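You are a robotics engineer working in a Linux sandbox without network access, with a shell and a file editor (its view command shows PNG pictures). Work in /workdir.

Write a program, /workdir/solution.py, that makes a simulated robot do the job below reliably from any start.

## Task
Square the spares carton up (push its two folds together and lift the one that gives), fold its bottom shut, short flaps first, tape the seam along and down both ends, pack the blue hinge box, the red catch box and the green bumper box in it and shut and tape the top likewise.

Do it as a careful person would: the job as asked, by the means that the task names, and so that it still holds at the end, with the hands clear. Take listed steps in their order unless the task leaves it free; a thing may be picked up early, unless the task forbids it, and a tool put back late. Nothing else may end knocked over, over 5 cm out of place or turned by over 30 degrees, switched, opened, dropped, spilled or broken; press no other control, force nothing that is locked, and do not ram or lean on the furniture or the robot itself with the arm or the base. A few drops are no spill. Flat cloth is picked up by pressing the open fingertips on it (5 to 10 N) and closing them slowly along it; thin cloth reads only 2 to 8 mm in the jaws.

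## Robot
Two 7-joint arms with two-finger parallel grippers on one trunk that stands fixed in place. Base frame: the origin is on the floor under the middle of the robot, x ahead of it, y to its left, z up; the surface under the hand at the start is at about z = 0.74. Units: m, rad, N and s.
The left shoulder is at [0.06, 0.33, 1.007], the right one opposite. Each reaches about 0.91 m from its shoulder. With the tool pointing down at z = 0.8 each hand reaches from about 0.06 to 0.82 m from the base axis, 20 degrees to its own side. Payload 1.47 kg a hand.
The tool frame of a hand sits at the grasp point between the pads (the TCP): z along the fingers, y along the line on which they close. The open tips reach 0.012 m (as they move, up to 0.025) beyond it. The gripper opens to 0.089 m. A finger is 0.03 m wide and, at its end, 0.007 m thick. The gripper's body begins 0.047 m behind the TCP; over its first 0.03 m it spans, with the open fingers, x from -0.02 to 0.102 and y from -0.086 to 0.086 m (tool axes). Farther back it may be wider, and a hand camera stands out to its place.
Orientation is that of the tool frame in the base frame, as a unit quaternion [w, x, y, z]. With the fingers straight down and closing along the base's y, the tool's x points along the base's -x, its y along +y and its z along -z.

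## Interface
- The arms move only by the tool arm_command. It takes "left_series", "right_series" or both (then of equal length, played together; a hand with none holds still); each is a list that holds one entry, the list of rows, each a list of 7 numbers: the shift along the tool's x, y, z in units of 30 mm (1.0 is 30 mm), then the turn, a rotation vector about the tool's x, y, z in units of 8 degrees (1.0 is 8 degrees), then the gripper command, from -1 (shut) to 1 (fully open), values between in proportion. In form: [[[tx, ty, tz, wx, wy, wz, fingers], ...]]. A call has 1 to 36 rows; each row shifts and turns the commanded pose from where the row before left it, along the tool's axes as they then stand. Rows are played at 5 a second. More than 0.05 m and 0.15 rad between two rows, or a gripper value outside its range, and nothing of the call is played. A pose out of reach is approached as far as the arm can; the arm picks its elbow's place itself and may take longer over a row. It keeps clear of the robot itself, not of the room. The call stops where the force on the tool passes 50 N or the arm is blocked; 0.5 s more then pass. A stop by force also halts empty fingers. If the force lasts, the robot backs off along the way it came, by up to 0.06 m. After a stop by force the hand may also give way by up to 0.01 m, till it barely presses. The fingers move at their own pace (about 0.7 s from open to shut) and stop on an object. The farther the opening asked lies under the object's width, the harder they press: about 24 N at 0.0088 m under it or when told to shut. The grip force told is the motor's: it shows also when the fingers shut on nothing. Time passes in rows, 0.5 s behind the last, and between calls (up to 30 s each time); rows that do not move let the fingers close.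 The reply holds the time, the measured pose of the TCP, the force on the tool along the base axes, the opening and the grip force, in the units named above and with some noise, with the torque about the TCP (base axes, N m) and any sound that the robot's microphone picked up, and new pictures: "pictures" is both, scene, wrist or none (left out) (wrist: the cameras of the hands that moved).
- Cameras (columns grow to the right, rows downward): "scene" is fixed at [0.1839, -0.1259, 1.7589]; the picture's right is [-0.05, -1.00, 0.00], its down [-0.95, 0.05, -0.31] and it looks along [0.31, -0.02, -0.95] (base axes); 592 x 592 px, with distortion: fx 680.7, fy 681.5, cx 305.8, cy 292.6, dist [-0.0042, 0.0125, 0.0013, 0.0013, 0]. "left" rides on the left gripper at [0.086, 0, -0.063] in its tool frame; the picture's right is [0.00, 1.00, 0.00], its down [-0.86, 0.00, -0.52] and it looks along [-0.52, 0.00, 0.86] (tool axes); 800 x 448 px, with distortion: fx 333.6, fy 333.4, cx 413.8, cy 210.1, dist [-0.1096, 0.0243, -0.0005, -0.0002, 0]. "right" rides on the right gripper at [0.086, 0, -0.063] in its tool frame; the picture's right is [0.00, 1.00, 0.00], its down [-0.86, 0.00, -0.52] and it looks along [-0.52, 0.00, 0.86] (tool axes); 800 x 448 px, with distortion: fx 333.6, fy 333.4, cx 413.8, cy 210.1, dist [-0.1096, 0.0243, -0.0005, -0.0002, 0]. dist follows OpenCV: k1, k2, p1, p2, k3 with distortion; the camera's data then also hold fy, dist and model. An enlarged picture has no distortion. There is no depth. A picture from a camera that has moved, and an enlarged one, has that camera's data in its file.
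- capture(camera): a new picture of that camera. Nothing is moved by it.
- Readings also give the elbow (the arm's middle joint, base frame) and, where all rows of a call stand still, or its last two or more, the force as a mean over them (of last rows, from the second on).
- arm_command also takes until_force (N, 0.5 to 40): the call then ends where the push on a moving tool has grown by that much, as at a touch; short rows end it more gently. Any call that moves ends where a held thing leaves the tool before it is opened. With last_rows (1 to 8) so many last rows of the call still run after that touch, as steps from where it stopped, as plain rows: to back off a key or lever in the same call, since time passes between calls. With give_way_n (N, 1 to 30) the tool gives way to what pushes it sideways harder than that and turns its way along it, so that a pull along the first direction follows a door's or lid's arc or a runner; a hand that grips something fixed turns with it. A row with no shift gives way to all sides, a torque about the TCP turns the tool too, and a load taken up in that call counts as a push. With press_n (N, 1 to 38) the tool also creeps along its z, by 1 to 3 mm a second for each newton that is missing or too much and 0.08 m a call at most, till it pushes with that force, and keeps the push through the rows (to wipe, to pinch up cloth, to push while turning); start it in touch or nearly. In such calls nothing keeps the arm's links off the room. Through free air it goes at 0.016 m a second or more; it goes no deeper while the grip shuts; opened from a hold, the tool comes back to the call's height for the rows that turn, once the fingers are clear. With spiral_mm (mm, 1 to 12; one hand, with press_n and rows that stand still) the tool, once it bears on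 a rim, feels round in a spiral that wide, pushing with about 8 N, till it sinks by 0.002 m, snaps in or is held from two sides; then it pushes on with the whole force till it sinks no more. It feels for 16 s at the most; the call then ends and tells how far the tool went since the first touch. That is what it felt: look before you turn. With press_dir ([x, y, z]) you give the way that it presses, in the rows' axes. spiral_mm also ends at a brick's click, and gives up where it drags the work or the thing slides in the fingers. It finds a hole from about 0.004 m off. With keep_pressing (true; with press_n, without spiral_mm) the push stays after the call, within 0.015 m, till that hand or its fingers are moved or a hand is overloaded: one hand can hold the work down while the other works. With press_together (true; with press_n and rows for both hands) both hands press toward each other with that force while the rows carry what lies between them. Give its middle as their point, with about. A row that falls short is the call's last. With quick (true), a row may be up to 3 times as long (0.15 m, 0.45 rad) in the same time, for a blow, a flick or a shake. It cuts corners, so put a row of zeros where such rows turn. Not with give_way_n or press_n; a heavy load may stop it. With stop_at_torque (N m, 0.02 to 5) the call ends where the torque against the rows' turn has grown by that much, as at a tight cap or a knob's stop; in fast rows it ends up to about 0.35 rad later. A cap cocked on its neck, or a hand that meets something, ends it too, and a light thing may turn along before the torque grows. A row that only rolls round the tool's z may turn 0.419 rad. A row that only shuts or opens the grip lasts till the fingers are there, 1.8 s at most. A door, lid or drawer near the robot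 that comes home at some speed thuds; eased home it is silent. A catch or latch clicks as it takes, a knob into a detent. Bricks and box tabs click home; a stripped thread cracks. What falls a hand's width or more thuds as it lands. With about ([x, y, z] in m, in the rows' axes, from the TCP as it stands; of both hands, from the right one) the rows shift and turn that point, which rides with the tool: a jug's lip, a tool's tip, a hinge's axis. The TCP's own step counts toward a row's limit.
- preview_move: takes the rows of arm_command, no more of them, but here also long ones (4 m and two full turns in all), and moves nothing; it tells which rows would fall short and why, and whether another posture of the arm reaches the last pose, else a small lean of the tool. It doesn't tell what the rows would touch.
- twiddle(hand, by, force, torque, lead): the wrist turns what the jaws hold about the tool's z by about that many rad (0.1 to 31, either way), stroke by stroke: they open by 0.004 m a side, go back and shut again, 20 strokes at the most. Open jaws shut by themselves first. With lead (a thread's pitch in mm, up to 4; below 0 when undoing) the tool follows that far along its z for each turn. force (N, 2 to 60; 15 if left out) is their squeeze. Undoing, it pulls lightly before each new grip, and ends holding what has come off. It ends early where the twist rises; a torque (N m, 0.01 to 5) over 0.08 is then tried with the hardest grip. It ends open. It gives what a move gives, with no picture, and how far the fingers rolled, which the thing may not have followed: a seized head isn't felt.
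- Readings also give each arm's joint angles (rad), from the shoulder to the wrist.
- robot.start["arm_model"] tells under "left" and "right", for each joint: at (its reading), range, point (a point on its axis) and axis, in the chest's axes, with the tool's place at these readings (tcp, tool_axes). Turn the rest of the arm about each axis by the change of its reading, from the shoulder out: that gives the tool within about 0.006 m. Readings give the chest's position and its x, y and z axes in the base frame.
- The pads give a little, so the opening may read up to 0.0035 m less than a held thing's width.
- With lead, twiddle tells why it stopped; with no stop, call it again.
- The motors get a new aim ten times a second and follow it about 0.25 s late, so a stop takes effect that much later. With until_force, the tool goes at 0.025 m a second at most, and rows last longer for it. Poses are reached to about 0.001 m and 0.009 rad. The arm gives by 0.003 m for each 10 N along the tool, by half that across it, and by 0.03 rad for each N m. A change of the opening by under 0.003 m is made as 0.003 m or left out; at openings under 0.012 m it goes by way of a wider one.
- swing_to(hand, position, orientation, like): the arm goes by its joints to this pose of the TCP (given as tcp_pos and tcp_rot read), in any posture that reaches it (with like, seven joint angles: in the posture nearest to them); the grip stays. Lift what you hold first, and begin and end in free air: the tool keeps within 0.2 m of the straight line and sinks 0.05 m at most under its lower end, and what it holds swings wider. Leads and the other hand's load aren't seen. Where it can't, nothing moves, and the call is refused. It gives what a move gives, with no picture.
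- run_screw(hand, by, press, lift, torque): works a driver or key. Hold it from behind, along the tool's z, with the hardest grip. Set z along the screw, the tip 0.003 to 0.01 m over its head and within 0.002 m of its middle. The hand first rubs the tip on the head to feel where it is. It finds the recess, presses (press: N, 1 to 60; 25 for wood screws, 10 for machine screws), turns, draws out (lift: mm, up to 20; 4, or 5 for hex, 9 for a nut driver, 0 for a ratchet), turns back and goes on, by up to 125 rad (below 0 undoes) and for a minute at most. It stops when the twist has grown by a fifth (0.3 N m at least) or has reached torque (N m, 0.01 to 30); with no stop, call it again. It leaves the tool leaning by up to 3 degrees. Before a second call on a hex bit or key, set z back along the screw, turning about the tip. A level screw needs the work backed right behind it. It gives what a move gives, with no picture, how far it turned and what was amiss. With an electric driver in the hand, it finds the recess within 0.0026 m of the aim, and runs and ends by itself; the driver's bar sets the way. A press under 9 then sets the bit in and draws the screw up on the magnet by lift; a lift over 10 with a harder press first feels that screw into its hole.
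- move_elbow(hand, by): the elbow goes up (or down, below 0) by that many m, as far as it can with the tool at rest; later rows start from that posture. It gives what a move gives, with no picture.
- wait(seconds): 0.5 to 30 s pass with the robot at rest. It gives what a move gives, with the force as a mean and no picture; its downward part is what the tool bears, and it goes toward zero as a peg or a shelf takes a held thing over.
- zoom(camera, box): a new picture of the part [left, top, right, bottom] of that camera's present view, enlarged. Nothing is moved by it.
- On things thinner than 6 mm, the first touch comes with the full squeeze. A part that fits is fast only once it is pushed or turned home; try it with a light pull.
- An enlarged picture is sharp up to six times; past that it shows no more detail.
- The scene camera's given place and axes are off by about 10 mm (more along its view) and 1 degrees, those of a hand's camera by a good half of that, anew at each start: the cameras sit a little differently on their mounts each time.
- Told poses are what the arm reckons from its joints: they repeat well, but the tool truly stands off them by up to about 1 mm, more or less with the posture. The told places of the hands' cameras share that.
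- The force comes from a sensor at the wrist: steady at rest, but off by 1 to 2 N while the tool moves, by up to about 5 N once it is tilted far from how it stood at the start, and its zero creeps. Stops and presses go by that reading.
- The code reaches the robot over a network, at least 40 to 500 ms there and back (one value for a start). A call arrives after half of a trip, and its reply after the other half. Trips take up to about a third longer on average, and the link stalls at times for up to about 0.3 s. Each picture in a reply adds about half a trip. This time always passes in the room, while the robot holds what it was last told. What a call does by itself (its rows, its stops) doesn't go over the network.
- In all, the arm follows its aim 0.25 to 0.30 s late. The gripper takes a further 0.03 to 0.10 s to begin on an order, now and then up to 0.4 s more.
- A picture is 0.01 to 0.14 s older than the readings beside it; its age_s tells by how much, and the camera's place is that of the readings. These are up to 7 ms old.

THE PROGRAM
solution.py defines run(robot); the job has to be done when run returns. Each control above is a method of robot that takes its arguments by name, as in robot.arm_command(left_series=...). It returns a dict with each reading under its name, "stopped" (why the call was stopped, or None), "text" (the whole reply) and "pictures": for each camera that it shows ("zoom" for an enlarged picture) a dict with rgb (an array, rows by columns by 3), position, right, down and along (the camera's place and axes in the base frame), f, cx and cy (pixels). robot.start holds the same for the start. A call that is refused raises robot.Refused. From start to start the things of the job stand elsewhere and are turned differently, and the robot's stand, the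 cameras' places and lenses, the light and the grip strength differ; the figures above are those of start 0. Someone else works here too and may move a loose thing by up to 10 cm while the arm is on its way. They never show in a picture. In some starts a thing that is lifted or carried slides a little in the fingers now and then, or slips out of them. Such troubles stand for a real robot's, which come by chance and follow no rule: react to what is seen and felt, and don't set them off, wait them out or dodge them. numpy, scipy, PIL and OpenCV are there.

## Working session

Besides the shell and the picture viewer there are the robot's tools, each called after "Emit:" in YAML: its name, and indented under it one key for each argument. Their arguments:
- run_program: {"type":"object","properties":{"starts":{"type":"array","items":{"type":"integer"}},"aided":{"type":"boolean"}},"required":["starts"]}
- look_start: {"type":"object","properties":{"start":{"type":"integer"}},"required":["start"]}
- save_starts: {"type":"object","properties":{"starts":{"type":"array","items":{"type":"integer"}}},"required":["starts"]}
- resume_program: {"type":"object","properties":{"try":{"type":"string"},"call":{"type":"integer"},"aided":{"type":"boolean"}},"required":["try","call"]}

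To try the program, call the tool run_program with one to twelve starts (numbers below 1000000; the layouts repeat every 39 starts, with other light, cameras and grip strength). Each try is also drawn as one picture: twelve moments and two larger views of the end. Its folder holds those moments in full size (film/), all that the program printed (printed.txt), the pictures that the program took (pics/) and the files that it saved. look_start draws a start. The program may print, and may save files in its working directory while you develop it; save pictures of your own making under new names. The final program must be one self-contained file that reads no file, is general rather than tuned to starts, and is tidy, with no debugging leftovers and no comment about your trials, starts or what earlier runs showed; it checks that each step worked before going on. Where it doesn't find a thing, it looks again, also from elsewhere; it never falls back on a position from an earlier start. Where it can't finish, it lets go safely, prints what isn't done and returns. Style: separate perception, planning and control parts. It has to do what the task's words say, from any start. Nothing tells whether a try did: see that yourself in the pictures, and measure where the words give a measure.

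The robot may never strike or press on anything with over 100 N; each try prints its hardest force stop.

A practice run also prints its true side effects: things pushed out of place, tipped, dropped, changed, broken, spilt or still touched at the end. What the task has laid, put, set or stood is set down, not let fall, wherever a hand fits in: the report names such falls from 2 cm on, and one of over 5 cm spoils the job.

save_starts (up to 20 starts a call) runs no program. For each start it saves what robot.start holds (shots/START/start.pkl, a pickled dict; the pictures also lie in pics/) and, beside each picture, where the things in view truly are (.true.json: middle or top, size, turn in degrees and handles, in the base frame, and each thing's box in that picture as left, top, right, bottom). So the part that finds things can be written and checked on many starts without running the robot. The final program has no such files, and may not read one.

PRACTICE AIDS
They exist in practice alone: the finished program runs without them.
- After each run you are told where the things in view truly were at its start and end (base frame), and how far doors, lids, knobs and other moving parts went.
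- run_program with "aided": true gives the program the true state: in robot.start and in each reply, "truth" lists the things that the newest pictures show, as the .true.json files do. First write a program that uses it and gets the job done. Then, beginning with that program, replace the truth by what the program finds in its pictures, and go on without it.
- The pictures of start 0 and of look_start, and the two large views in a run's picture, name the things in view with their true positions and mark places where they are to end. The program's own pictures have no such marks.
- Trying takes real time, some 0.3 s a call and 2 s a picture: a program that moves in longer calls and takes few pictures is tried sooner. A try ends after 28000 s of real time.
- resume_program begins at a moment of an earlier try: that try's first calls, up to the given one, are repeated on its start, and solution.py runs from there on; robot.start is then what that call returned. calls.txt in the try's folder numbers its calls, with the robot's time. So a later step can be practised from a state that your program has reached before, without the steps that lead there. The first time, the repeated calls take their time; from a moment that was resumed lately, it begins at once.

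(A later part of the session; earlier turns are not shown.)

View /workdir/out/m.png

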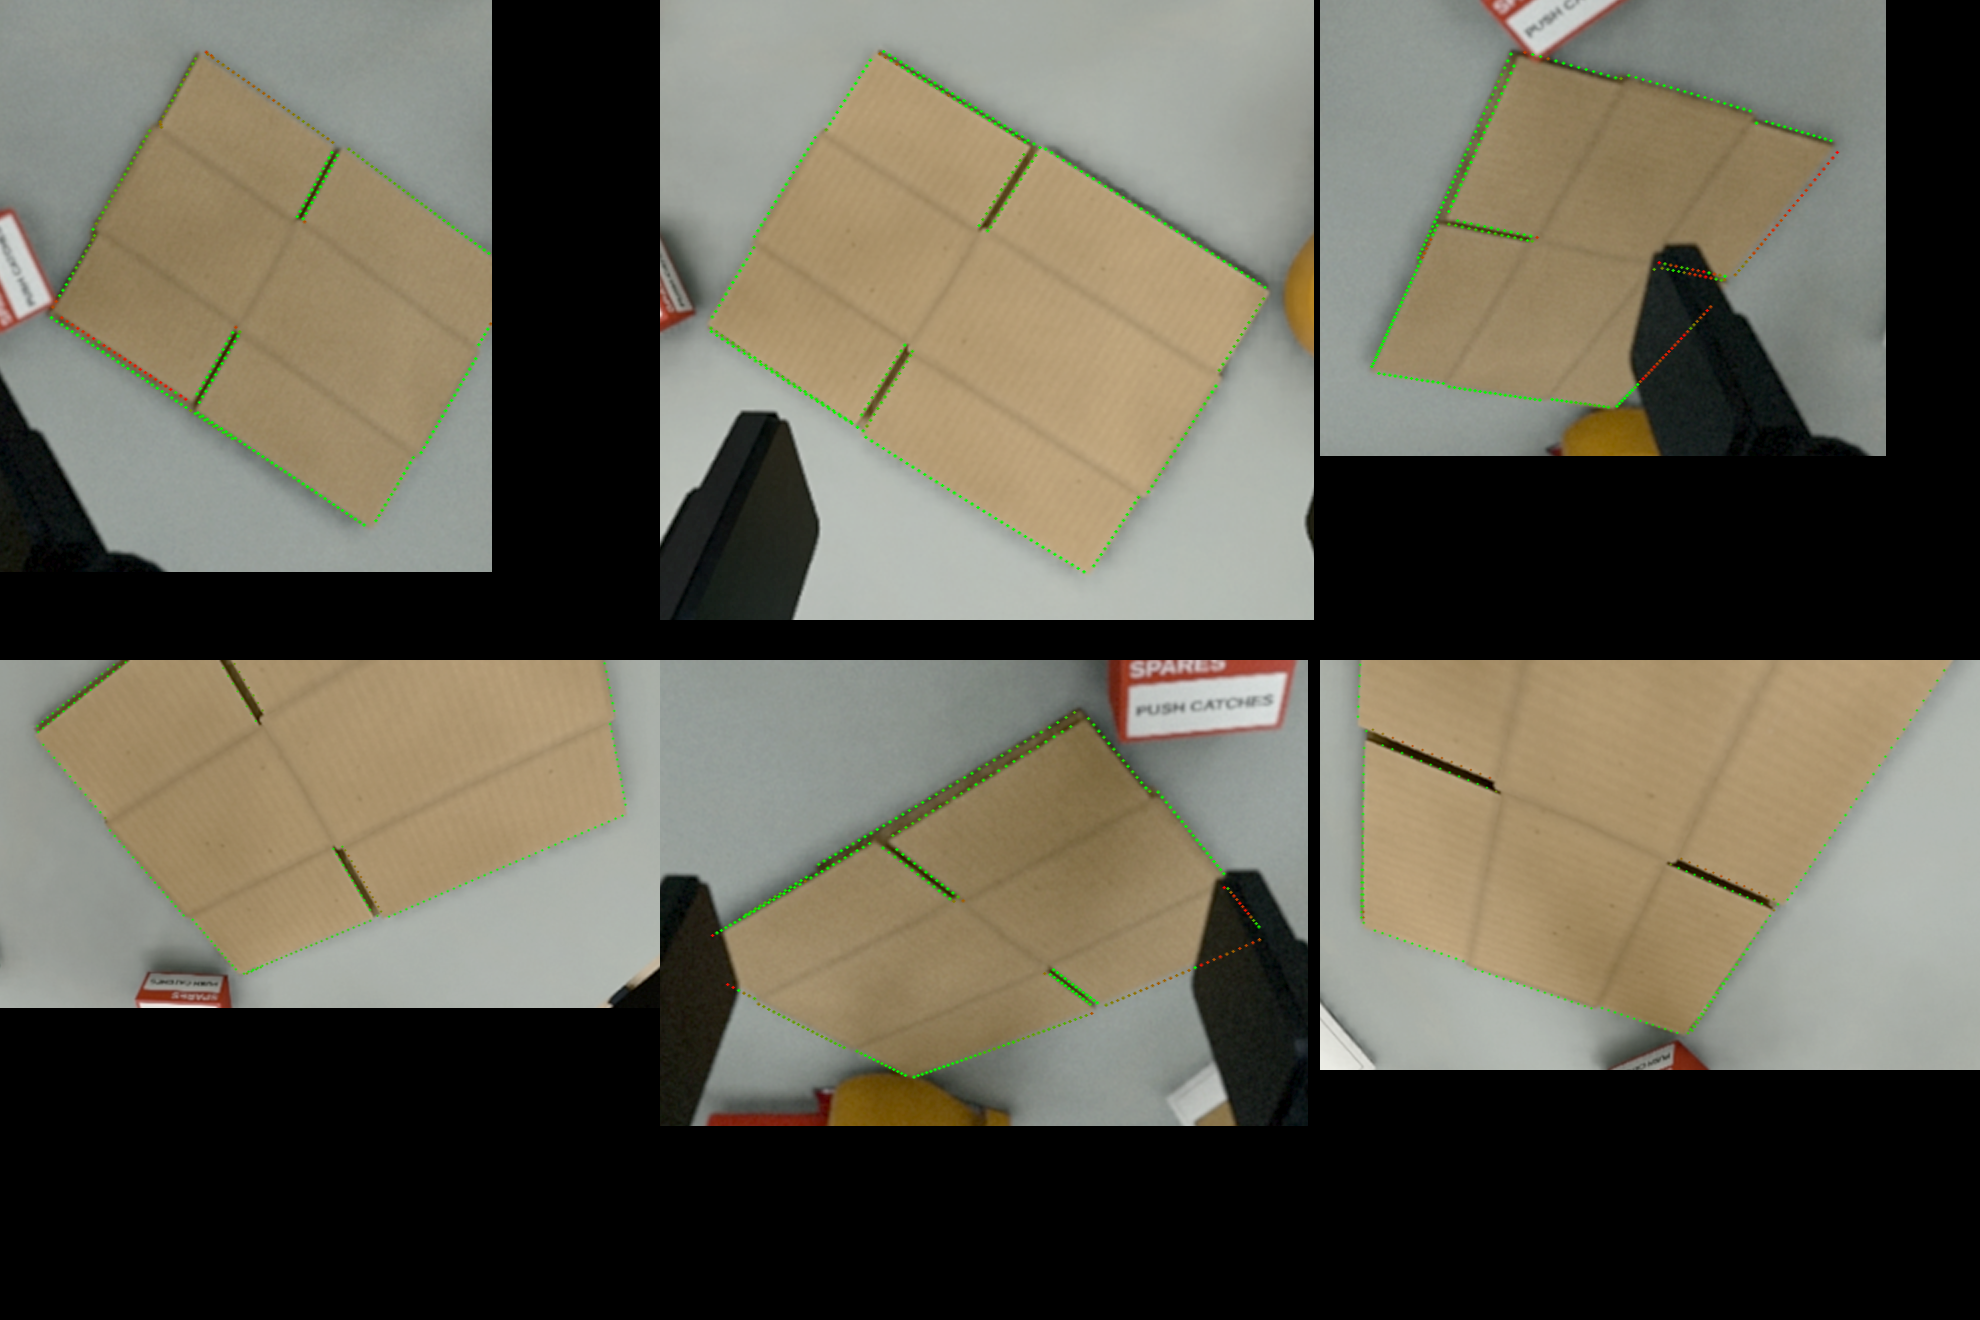

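```bash
cd /workdir; wc -l prog/*.py tools/*.py
```

```text
  143 prog/dev.py
  271 prog/p0_base.py
  335 prog/p1_perception.py
  365 prog/p2_planning.py
  179 prog/p3_control.py
  401 prog/p4_job.py
   14 tools/P.py
   33 tools/V.py
   13 tools/g.py
   18 tools/hand.py
   14 tools/inhand.py
   17 tools/k0.py
   10 tools/lk.py
   14 tools/m.py
   12 tools/mk.py
   23 tools/opt1.py
   22 tools/rect.py
   10 tools/t1.py
   28 tools/t2.py
   22 tools/t3.py
 1944 total
```

```bash
cd /workdir; cat prog/p0_base.py
```

```text
"""Squares a flat carton up, shuts and tapes its bottom, packs three boxes and shuts and tapes its top.

The parts of this file: geometry and the shapes of things, perception (the two hand cameras),
planning (poses and paths), control (the arms), and the job itself.
"""
import itertools
import math
import re
from dataclasses import dataclass, field, replace
from functools import lru_cache, partial
from math import cos, pi, radians as rad, sin

import cv2
import numpy as np
from scipy.ndimage import map_coordinates
from scipy.spatial.transform import Rotation


class Failure(Exception):
    """A step could not be done."""


# ======================================================================================
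# Geometry
# ======================================================================================

X, Y, Z = np.eye(3)
HANDS = ("left", "right")
SIDE = {"left": -1, "right": 1}  # the end or side of the carton at which each hand works
TABLE = 0.74


def norm(v):
    return float(np.linalg.norm(v))


def unit(v):
    return np.asarray(v, float) / norm(v)


def level(heading):
    """The horizontal unit vector with this heading."""
    return np.array([cos(heading), sin(heading), 0.0])


def on_table(xy, height=0.0):
    return np.array([xy[0], xy[1], TABLE + height])


def wrap(angle, period=2 * pi):
    return (angle + period / 2) % period - period / 2


def rotation(vector):
    return cv2.Rodrigues(np.asarray(vector, float))[0]


def rotation_vector(matrix):
    return Rotation.from_matrix(matrix).as_rotvec()


def frame(z, x):
    """Axes with this z, and with x as near as can be to the one given."""
    z = unit(z)
    x = unit(x - z * (x @ z))
    return np.column_stack([x, np.cross(z, x), z])


def leaning(ahead, lean, camera=None):
    """Axes of a hand that points down, its tips leading toward `ahead`; the camera trails unless told."""
    return frame(ahead * sin(lean) - Z * cos(lean), -ahead if camera is None else camera)


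@dataclass(frozen=True)
class Pose:
    """Place and axes of a TCP, and the opening of the jaws (None: as they are)."""
    p: np.ndarray
    R: np.ndarray
    gap: float = None

    def moved(self, shift):
        return replace(self, p=self.p + shift)

    def backed(self, distance):
        return self.moved(-self.R[:, 2] * distance)

    def at_height(self, z):
        return self.moved(Z * (z - self.p[2]))

    def opened(self, gap):
        return replace(self, gap=gap)

    def then(self, other):
        """The pose that is `other` when seen from this one."""
        return Pose(self.p + self.R @ other.p, self.R @ other.R)

    def inverse(self):
        return Pose(-self.R.T @ self.p, self.R.T)

    def nudged(self, v):
        """Shifted by v[:3] and turned by v[3:], in its own axes."""
        return self.then(Pose(v[:3], rotation(v[3:])))


# ======================================================================================
# Shapes of the hand and of the things
# ======================================================================================

OPEN, SHUT = 0.0887, 0.0
FINGER_HALF_WIDTH = 0.0155
FINGER_THICKNESS = 0.0075
CAMERA_PLACE = np.array([0.086, 0.0, -0.063])
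CAMERA_PITCH = rad(31)


def tip_reach(gap):
    """How far the fingertips stand beyond the TCP; they swing on links as the jaws open."""
    return math.sqrt(0.055 ** 2 - (gap / 2 - 0.0082) ** 2) - 0.030


def fingertips_at(point, axes, gap, x=0.0, y=0.0):
    """The pose that puts the spot (x, y) of the plane of the fingertips at `point`."""
    return Pose(point - axes @ [x, y, tip_reach(gap)], axes, gap)


@dataclass(frozen=True)
class Block:
    """A cuboid: its middle, its axes as columns and its half sizes. With no height it is a disc."""
    middle: np.ndarray
    axes: np.ndarray
    half: np.ndarray

    def points(self, shares, inset=0.0):
        """The points of a grid through the block; `shares` runs from -1 to 1 along each of its axes."""
        grid = np.array(list(itertools.product(*shares))) * np.maximum(self.half - inset, 0)
        return self.middle + grid @ self.axes.T

    def corners(self):
        return self.points([(-1, 1)] * 3)


CARD = 0.0035
LENGTH, WIDTH = 0.200, 0.140  # inside the carton
LONG_WALL, SHORT_WALL = 0.101, 0.094  # heights, from crease to crease
FLAP = 0.071
FLAP_INSET = 0.004
FLAT_CORNER = rad(2)
LYING, BOTTOM_UP, UPRIGHT = "lying", "bottom up", "upright"
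LONG_FLAPS, SHORT_FLAPS = {"left": 0, "right": 2}, {"left": 3, "right": 1}  # the walls, by the hand that folds them


@dataclass(frozen=True)
class Carton:
    """The carton. `xy` is its axis when it stands, and the middle of its lowest wall when it lies.

    `corner` is the angle at its folds (near 0: flat). `flaps` holds the angles (0: open, pi/2: shut)
    of the four flaps at its upper end, or the end left of `heading` when it lies, then of the other four.
    """
    stance: str
    xy: np.ndarray
    heading: float
    corner: float = pi / 2
    flaps: np.ndarray = field(default_factory=lambda: np.zeros(8))

    @property
    def along(self):
        return level(self.heading)

    @property
    def across(self):
        return level(self.heading + pi / 2)

    @property
    def middle(self):
        if self.stance == LYING:
            slant = self.along * cos(self.corner) + Z * sin(self.corner)
            return on_table(self.xy, CARD) + slant * WIDTH / 2
        return on_table(self.xy, LONG_WALL / 2 + (FLAP if self.stance == BOTTOM_UP else CARD / 2))

    @property
    def top(self):
        """The middle of the upper face of the standing carton, once that is shut."""
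        return self.middle + Z * (LONG_WALL + CARD) / 2

    def parameters(self):
        return np.r_[self.xy, self.heading, self.corner, self.flaps]

    def with_parameters(self, v):
        return replace(self, xy=v[:2], heading=v[2], corner=v[3], flaps=v[4:])

    def walls(self):
        """The four walls, with axes that run round the carton, outward and toward its upper end."""
        along = self.along
        inward, axis = (Z, self.across) if self.stance == LYING else (self.across, Z)
        slant = along * cos(self.corner) + inward * sin(self.corner)
        end = along * sin(self.corner) - inward * cos(self.corner)
        return [Block(self.middle + offset + outward * CARD / 2, np.column_stack([run, outward, axis]),
                      np.array([length, CARD, height]) / 2)
                for offset, run, outward, length, height in ((-slant * WIDTH / 2, along, -inward, LENGTH, LONG_WALL),
                                                             (along * LENGTH / 2, slant, end, WIDTH, SHORT_WALL),
                                                             (slant * WIDTH / 2, along, inward, LENGTH, LONG_WALL),
                                                             (-along * LENGTH / 2, slant, -end, WIDTH, SHORT_WALL))]

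    def blocks(self):
        walls = self.walls()
        return walls + [flap_of(wall, angle, end) for end, angles in ((1, self.flaps[:4]), (-1, self.flaps[4:]))
                        for wall, angle in zip(walls, angles)]


def flap_of(wall, angle, end=1):
    """The flap at one end of a wall, with axes along its crease, out of its face and toward its free edge."""
    run, outward, axis = wall.axes.T
    way, face = end * axis * cos(angle) - outward * sin(angle), outward * cos(angle) + end * axis * sin(angle)
    return Block(wall.middle + end * axis * wall.half[2] + way * FLAP / 2, np.column_stack([run, face, way]),
                 np.array([wall.half[0] - FLAP_INSET, CARD / 2, FLAP / 2]))


BOX_SIZES = {"blue": (0.095, 0.052, 0.036), "red": (0.075, 0.048, 0.038), "green": (0.060, 0.040, 0.028)}


@dataclass(frozen=True)
class Box:
    """A box on the table; `size` is its length (along `heading`), width and height as it lies."""
    colour: str
    xy: np.ndarray
    heading: float
    size: tuple

    def parameters(self):
        return np.r_[self.xy, self.heading]

    def with_parameters(self, v):
        return replace(self, xy=v[:2], heading=v[2])

    def blocks(self):
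        return [Block(on_table(self.xy, self.size[2] / 2), rotation(Z * self.heading), np.array(self.size) / 2)]


# The tape gun's own axes: x from the handle to the nose, z along the roller, origin in its middle.
GUN_HALF_THICKNESS = 0.029
GUN_ROLLER = np.array([0.1415, -0.0505, 0.0])
GUN_GRIP = np.array([-0.058, -0.017, 0.003])
GUN_HANDLE_WIDTH = 0.022
ROLLER_RADIUS = 0.012
GUN_CORE = Block(np.array([0.034, 0.010, 0.0255]), np.eye(3), np.array([0.0365, 0.0365, 0.0]))
GUN_HANDLE = Block(np.array([-0.094, -0.017, 0.0]), np.eye(3), np.array([0.065, 0.010, 0.016]))


@dataclass(frozen=True)
class Gun:
    """The tape gun, at `pose` nudged by `nudge`. Its blocks are its red parts: the roll's core and the handle."""
    pose: Pose
    nudge: np.ndarray = field(default_factory=lambda: np.zeros(6))

    @staticmethod
    def lying(xy, heading):
        return Gun(Pose(on_table(xy, GUN_HALF_THICKNESS), rotation(Z * heading)))

    @property
    def place(self):
        return self.pose.nudged(self.nudge)

    def parameters(self):
        return self.nudge

    def with_parameters(self, v):
        return replace(self, nudge=v)

    def blocks(self):
        place = self.place
        return [Block(place.p + place.R @ part.middle, place.R, part.half) for part in (GUN_CORE, GUN_HANDLE)]
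```

```bash
cd /workdir; cat prog/p1_perception.py
```

```text
# ======================================================================================
# Perception: pictures
# ======================================================================================

# A colour's hue, how far that may stray, and its least strength, in the plane of
# log(red / green) and log(blue / green) that has the table's grey as its origin.
TINTS = {"card": (rad(-64), rad(17), 0.33), "red": (rad(-14), rad(24), 0.45),
         "blue": (rad(146), rad(32), 0.33), "green": (rad(-152), rad(32), 0.28)}


@dataclass
class Camera:
    """What is learnt about a hand's camera: how it sees grey, and how it truly sits on its mount."""
    grey: np.ndarray = None
    mount: np.ndarray = field(default_factory=lambda: np.zeros(6))


class View:
    """One picture from a hand's camera, taken with the TCP at `tool`."""

    def __init__(self, picture, camera, tool):
        self.camera, self.tool = camera, tool
        self.told = Pose(np.array(picture["position"]),
                         np.column_stack([picture["right"], picture["down"], picture["along"]]))
        self.lens = np.array([[picture["f"], 0, picture["cx"]], [0, picture["fy"], picture["cy"]], [0, 0, 1]])
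        self.distortion = np.array(picture["dist"])
        red, green, blue = cv2.split(np.log(cv2.GaussianBlur(picture["rgb"].astype(np.float32), (0, 0), 0.8) + 8))
        self.image = cv2.merge([red - green, blue - green, green])
        self.clear = self._beside_fingers()
        if camera.grey is None:
            camera.grey = self._table_grey()
        self.image[..., :2] -= camera.grey
        self._masks = {}

    def _beside_fingers(self):
        """1 where the hand's own fingers are not in the way."""
        clear = np.ones(self.image.shape[:2], np.float32)
        inner, tip = self.tool.gap / 2 - 0.002, tip_reach(self.tool.gap) + 0.003
        for side in (-1, 1):
            corners = np.array([(x, side * (inner + y), z) for x in (-0.019, 0.019)
                                for y, z in ((0, tip), (0.014, tip), (0, -0.04), (0.045, -0.04))])
            pixels = self.project(self.tool.p + corners @ self.tool.R.T, self.told)
            cv2.fillConvexPoly(clear, cv2.convexHull(pixels.astype(np.int32)), 0)
        return clear

    def _table_grey(self):
        ground = np.array([on_table(xy) for xy in grid((0.36, 0.74), (-0.6, 0.34), 0.01)])
        pixels = self.project(ground)
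        tints = self.sample(self.image, pixels[self.sample(self.clear, pixels) == 1])[:, :2]
        return np.median(tints[np.linalg.norm(tints - [0, -0.06], axis=1) < 0.2], axis=0)

    @property
    def eye(self):
        return self.told.nudged(self.camera.mount)

    def project(self, points, eye=None):
        """The pixels at which points appear; those far outside the picture are only told to be outside."""
        eye = eye or self.eye
        local = (points - eye.p) @ eye.R
        x, y = np.moveaxis(np.clip(local[..., :2] / np.maximum(local[..., 2:], 1e-3), -1.6, 1.6), -1, 0)
        k1, k2, p1, p2, k3 = self.distortion
        r = x * x + y * y
        scale = 1 + r * (k1 + r * (k2 + r * k3))
        bent = np.stack([x * scale + 2 * p1 * x * y + p2 * (r + 2 * x * x),
                         y * scale + 2 * p2 * x * y + p1 * (r + 2 * y * y)], -1)
        return bent * np.diag(self.lens)[:2] + self.lens[:2, 2]

    def point_at(self, pixel, height):
        """The point that is seen at a pixel, if it lies `height` above the table."""
        x, y = cv2.undistortPoints(np.array([[pixel]], float), self.lens, self.distortion).ravel()
        eye = self.eye
        ray = eye.R @ [x, y, 1]
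        return eye.p + ray * (TABLE + height - eye.p[2]) / min(ray[2], -1e-3)

    @staticmethod
    def sample(image, pixels, outside=0.0):
        columns, rows = np.moveaxis(pixels, -1, 0)
        layers = [map_coordinates(layer, [rows, columns], order=1, cval=outside) for layer in cv2.split(image)]
        return layers[0] if len(layers) == 1 else np.stack(layers, -1)

    def mask(self, colour):
        """1 where the picture has this colour, 0 where it has not, 0.5 where a finger hides it."""
        if colour not in self._masks:
            hue, stray, least = TINTS[colour]
            a, b = cv2.split(cv2.GaussianBlur(self.image, (0, 0), 0.8))[:2]
            has = (abs(wrap(np.arctan2(b, a) - hue)) < stray) & (np.hypot(a, b) > least)
            self._masks[colour] = np.where(self.clear > 0, has, 0.5).astype(np.float32)
        return self._masks[colour]

    def shows(self, colour, points):
        return self.sample(self.mask(colour), self.project(points), outside=0.5)

    def patches(self, colour):
        """The convex outlines of the patches of this colour."""
        joined = cv2.morphologyEx((self.mask(colour) == 1).astype(np.uint8), cv2.MORPH_CLOSE, np.ones((5, 5), np.uint8))
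        contours, _ = cv2.findContours(joined, cv2.RETR_EXTERNAL, cv2.CHAIN_APPROX_SIMPLE)
        hulls = [cv2.convexHull(contour).astype(np.float32) for contour in contours]
        return [hull for hull in hulls if cv2.contourArea(hull) > 100]


def grid(xs, ys, step):
    return np.array(list(itertools.product(np.arange(xs[0], xs[1] + 1e-9, step), np.arange(ys[0], ys[1] + 1e-9, step))))


def centroid(hull):
    moments = cv2.moments(hull)
    return np.array([moments["m10"], moments["m01"]]) / moments["m00"]


# ======================================================================================
# Perception: fitting a shape to the edges in pictures
# ======================================================================================

EDGE_STEP = 0.005
CLEAR_EDGE = 0.05  # the change of colour from pixel to pixel that counts as an edge


@lru_cache(None)
def edges_of(half):
    """Points on a block's edges in its own axes, the way each edge runs, and the two faces that meet there."""
    if half[2] == 0:
        angles = np.arange(0, 2 * pi, 0.5 * EDGE_STEP / half[0])
        return [(level(a) * half[0], level(a + pi / 2), np.zeros(3)) for a in angles]
    return [(faces * half + run * place, run, faces)
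            for run, length in zip(np.eye(3), half) if length > EDGE_STEP
            for faces in np.array(list(itertools.product((-1, 0, 1), repeat=3))) if np.all(abs(faces) == 1 - run)
            for place in np.arange(-length + 0.7 * EDGE_STEP, length - 0.5 * EDGE_STEP, EDGE_STEP)]


def hidden(points, owners, blocks, eye):
    """Which points a block other than their own hides from `eye`."""
    behind = np.zeros(len(points), bool)
    for i, block in enumerate(blocks):
        if block.half[2] > 0:
            start, way = (points - block.middle) @ block.axes, (eye - points) @ block.axes + 1e-9
            crossings = (np.array([-1, 1])[:, None, None] * (block.half + 0.0004) - start) / way
            enter, leave = crossings.min(0).max(1), crossings.max(0).min(1)
            behind |= (enter < leave) & (leave > 0) & (owners != i)
    return behind


class Contour:
    """The points on the blocks' edges that stand out against what lies behind them in a view."""

    def __init__(self, view, blocks, only=None):
        self.view = view
        eye, parts = view.eye.p, []
        for i in range(len(blocks)) if only is None else only:
            local, run, faces = edge_table(tuple(blocks[i].half))
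            facing = (faces * ((eye - blocks[i].middle) @ blocks[i].axes) > blocks[i].half) & (faces != 0)
            keep = (facing.sum(1) == 1) | ~faces.any(1)
            parts.append((np.full(keep.sum(), i), local[keep], run[keep]))
        self.owners, self.local, run = map(np.concatenate, zip(*parts))
        points = self.points(blocks)
        pixels = view.project(points)
        along = view.project(self.points(blocks, run * 0.001)) - pixels
        outward = pixels - view.project(self.points(blocks, (run @ np.ones(3) == 0) [:, None] * 0 - self.local * 0.02))
        normals = along[:, ::-1] * [1, -1] / (np.linalg.norm(along, axis=1, keepdims=True) + 1e-9)
        normals *= np.sign((normals * outward).sum(1, keepdims=True))
        keep = (view.sample(view.clear, pixels) == 1) & ~hidden(points, self.owners, blocks, eye)
        self.owners, self.local, self.pixels, self.normals = (a[keep] for a in (self.owners, self.local, pixels, normals))

    def points(self, blocks, shift=0.0):
        middles, axes = np.array([b.middle for b in blocks]), np.array([b.axes for b in blocks])
        return middles[self.owners] + np.einsum("nij,nj->ni", axes[self.owners], self.local + shift)

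    def search(self, colour, reach):
        """For each point, how far out the likeliest edge within `reach` pixels lies, and how clear it is (0 to 1)."""
        steps = np.arange(-reach - 2, reach + 3)
        pixels = self.pixels[:, None] + self.normals[:, None] * steps[:, None]
        profile = self.view.sample(self.view.image, pixels, outside=np.nan)
        slope = np.nan_to_num(profile[:, 2:] - profile[:, :-2]) / 2
        strength = np.maximum(-slope[..., :2] @ level(TINTS[colour][0])[:2], 0)
        if colour == "card":  # card also stands out against card, by its shade
            strength += 0.6 * abs(slope[..., 2])
        before, here, after = strength[:, :-2], strength[:, 1:-1], strength[:, 2:]
        clearness = np.minimum(here / CLEAR_EDGE, 1) * ((here >= before) & (here > after))
        best = np.arange(len(here)), (clearness * here ** 0.3 / (1 + (steps[2:-2] / reach) ** 2)).argmax(1)
        between = (after - before)[best] / (2 * np.maximum(2 * here - before - after, 1e-6)[best])
        return steps[2:-2][best[1]] + np.clip(between, -0.5, 0.5), clearness[best]

    def support(self, colour):
        """For each point, how well the picture bears it out (0 to 1)."""
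        offsets, clearness = self.search(colour, 3)
        return clearness ** 2 * np.exp(-(offsets / 2.0) ** 2)


@lru_cache(None)
def edge_table(half):
    return [np.array(column) for column in zip(*edges_of(half))]


def fit(views, thing, colour, spread, reaches=(12, 8, 5, 3, 3), cameras=()):
    """Moves `thing` onto its edges in the views; `spread` tells how far each of its parameters may be off.

    The mounts of the given cameras are corrected along with it.
    Returns the thing, and the share of its contour that the views bear out.
    """
    count = len(spread)
    start = np.concatenate([thing.parameters()] + [np.zeros(6) for _ in cameras])
    spread = np.concatenate([spread] + [MOUNT_SPREAD for _ in cameras])
    values = np.concatenate([thing.parameters()] + [camera.mount for camera in cameras])

    def blocks_at(v):
        for i, camera in enumerate(cameras):
            camera.mount = v[count + 6 * i:count + 6 * i + 6]
        return thing.with_parameters(v[:count]).blocks()

    def shifts(v):
        blocks = blocks_at(v)
        return np.concatenate([((c.view.project(c.points(blocks)) - c.pixels) * c.normals).sum(1) for c in contours])

    for reach in reaches:
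        contours = [Contour(view, blocks_at(values)) for view in views]
        offsets, clearness = map(np.concatenate, zip(*(contour.search(colour, reach) for contour in contours)))
        jacobian = np.column_stack([shifts(values + step) for step in np.diag(spread * 0.001)]) / 0.001
        step = np.zeros(len(values))
        for _ in range(8):
            weights = 0.1 * clearness ** 2 / (1 + ((offsets - jacobian @ step) / (0.3 * reach)) ** 2) ** 2
            step = np.linalg.solve(jacobian.T @ (jacobian * weights[:, None]) + np.eye(len(values)),
                                   jacobian.T @ (weights * offsets) - (values - start) / spread)
        values = values + step * spread
    support = np.concatenate([Contour(view, blocks_at(values)).support(colour) for view in views])
    return thing.with_parameters(values[:count]), support.sum() / max(len(support), 30)


MOUNT_SPREAD = np.r_[np.full(3, 0.005), np.full(3, rad(0.6))]


def best_placement(views, colour, points, pivot, spots, turns):
    """The spot for `pivot`, and the turn about it, that put the most of `points` on this colour; and that share."""
    shifts = np.c_[spots - pivot[:2], np.zeros(len(spots))][:, None]
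    shares = np.array([np.mean([view.shows(colour, pivot + (points - pivot) @ rotation(Z * turn).T + shifts).mean(1)
                                for view in views], axis=0) for turn in turns])
    turn, spot = np.unravel_index(shares.argmax(), shares.shape)
    return spots[spot], turns[turn], shares.max()


# ======================================================================================
# Perception: the things
# ======================================================================================

def carton_spread(carton):
    lying = carton.stance == LYING
    return np.r_[0.02, 0.02, 0.2, 0.2 if lying else 0.06, np.full(4, 0.03 if lying else 0.15), np.full(4, 0.03)]


def place_carton(views, guess, spots, turns):
    """The guessed carton at the place where its colour is seen, and how much of it has that colour there."""
    points = np.vstack([block.points([(-1, -0.33, 0.33, 1), (0,), (-1, 1)], inset=0.01) for block in guess.blocks()])
    xy, turn, share = best_placement(views, "card", points, on_table(guess.xy), spots, turns)
    return replace(guess, xy=xy, heading=guess.heading + turn), share


def find_flat_carton(views, cameras):
    """The flat carton, wherever it lies; its slots tell which way round. The cameras are calibrated on it."""
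    guess = Carton(LYING, np.zeros(2), 0.0, FLAT_CORNER)
    found, _ = place_carton(views[:3], guess, grid((0.2, 0.9), (-0.5, 0.4), 0.016), np.radians(np.arange(0, 180, 6)))
    turned = replace(found, xy=2 * found.middle[:2] - found.xy, heading=found.heading - pi)

    def calibrate(carton):
        return fit(views, carton, "card", np.r_[0.02, 0.02, 0.2, np.full(9, 0.002)], (30, 20, 14, 9, 6, 4, 3, 3), cameras)
    return calibrate(max(map(calibrate, (found, turned)), key=lambda result: result[1])[0])


def find_flap(views, carton, i):
    """The angle of an upper flap that the views bear out best."""
    def score(angle):
        blocks = replace(carton, flaps=np.where(np.arange(8) == i, angle, carton.flaps)).blocks()
        face = blocks[4 + i].points([np.linspace(-1, 1, 7), (0,), (0, 1)], inset=0.004)
        return sum((Contour(view, blocks, [4 + i]).support("card") - 0.4).sum() - 4 * (view.shows("card", face) == 0).sum()
                   for view in views) - 8 * abs(angle - carton.flaps[i])
    return max(np.radians(np.arange(-70, 96, 3)), key=score)


def find_carton(views, guesses):
    """The carton as it is near one of the guesses, and how well the views bear that out."""
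    placed = [place_carton(views, guess, guess.xy + grid((-0.12, 0.12), (-0.12, 0.12), 0.012),
                           np.radians(np.arange(-36, 37, 6))) for guess in guesses]
    starts = guesses[:1] + [carton for carton, _ in sorted(placed, key=lambda p: -p[1])[:3]]
    carton, _ = max((fit(views, start, "card", carton_spread(start)) for start in starts), key=lambda f: f[1])
    if carton.stance != LYING:
        for i in (0, 2, 1, 3):
            carton = replace(carton, flaps=np.where(np.arange(8) == i, find_flap(views, carton, i), carton.flaps))
    return fit(views, carton, "card", carton_spread(carton), (5, 3, 3))


def overlap(view, hull, box):
    """How nearly a patch has the outline of the box (0 to 1)."""
    outline = cv2.convexHull(view.project(box.blocks()[0].corners()).astype(np.float32))
    common, _ = cv2.intersectConvexConvex(hull, outline)
    return common / (cv2.contourArea(hull) + cv2.contourArea(outline) - common)


def find_box(views, colour):
    """The box of this colour on the table, whichever face it lies on, and how well the views bear that out."""
    length, width, height = BOX_SIZES[colour]
    guesses = []
    for view in views:
        for hull in view.patches(colour):
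            for size in ((length, width, height), (length, height, width), (width, height, length)):
                xy = view.point_at(centroid(hull), size[2] / 2)[:2]
                if 0.15 < xy[0] < 1.05 and -0.8 < xy[1] < 0.55:
                    boxes = [Box(colour, xy, heading, size) for heading in np.radians(np.arange(0, 180, 12))]
                    guesses += [(overlap(view, hull, box), view, hull, box) for box in boxes]
    fits = []
    for _, view, hull, guess in sorted(guesses, key=lambda g: -g[0])[:12]:
        box, support = fit([view], guess, colour, np.array([0.01, 0.01, 0.3]), (8, 5, 3, 3))
        fits.append((box, support * overlap(view, hull, box) * (1.0 if box.size[2] == height else 0.8)))
    return max(fits, key=lambda f: f[1], default=(None, 0.0))


def find_gun(views):
    """The gun on the table, found by the red core of its roll and its red handle."""
    guess = Gun.lying(np.zeros(2), 0.0)
    core, handle = guess.blocks()
    points = np.vstack([core.middle + [level(a) * 0.03 for a in np.arange(0, 2 * pi, pi / 5)],
                        handle.points([np.linspace(-1, 1, 10), (0,), (1,)], inset=0.004)])
    fits = []
    for view in views:
        spots = [view.point_at(centroid(hull), core.middle[2] - TABLE)[:2] for hull in view.patches("red")]
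        if spots:
            xy, turn, _ = best_placement([view], "red", points, core.middle, np.array(spots), np.radians(np.arange(0, 360, 2)))
            guess = Gun.lying(xy - (rotation(Z * turn) @ GUN_CORE.middle)[:2], turn)
            fits.append(fit([view], guess, "red", np.array([0.01, 0.01, 1e-4, 1e-4, 1e-4, 0.1]), (8, 5, 3, 3)))
    return max(fits, key=lambda f: f[1], default=(None, 0.0))


def find_gun_hold(view, hold):
    """Where the hand is in the axes of the gun that it holds about as `hold` says."""
    guess = Gun(view.tool.then(hold.inverse()))
    gun, support = fit([view], guess, "red", np.array([0.01, 0.002, 0.01, 0.03, 0.2, 0.03]), (40, 25, 15, 8, 5, 3, 3))
    return gun.place.inverse().then(view.tool), support
```

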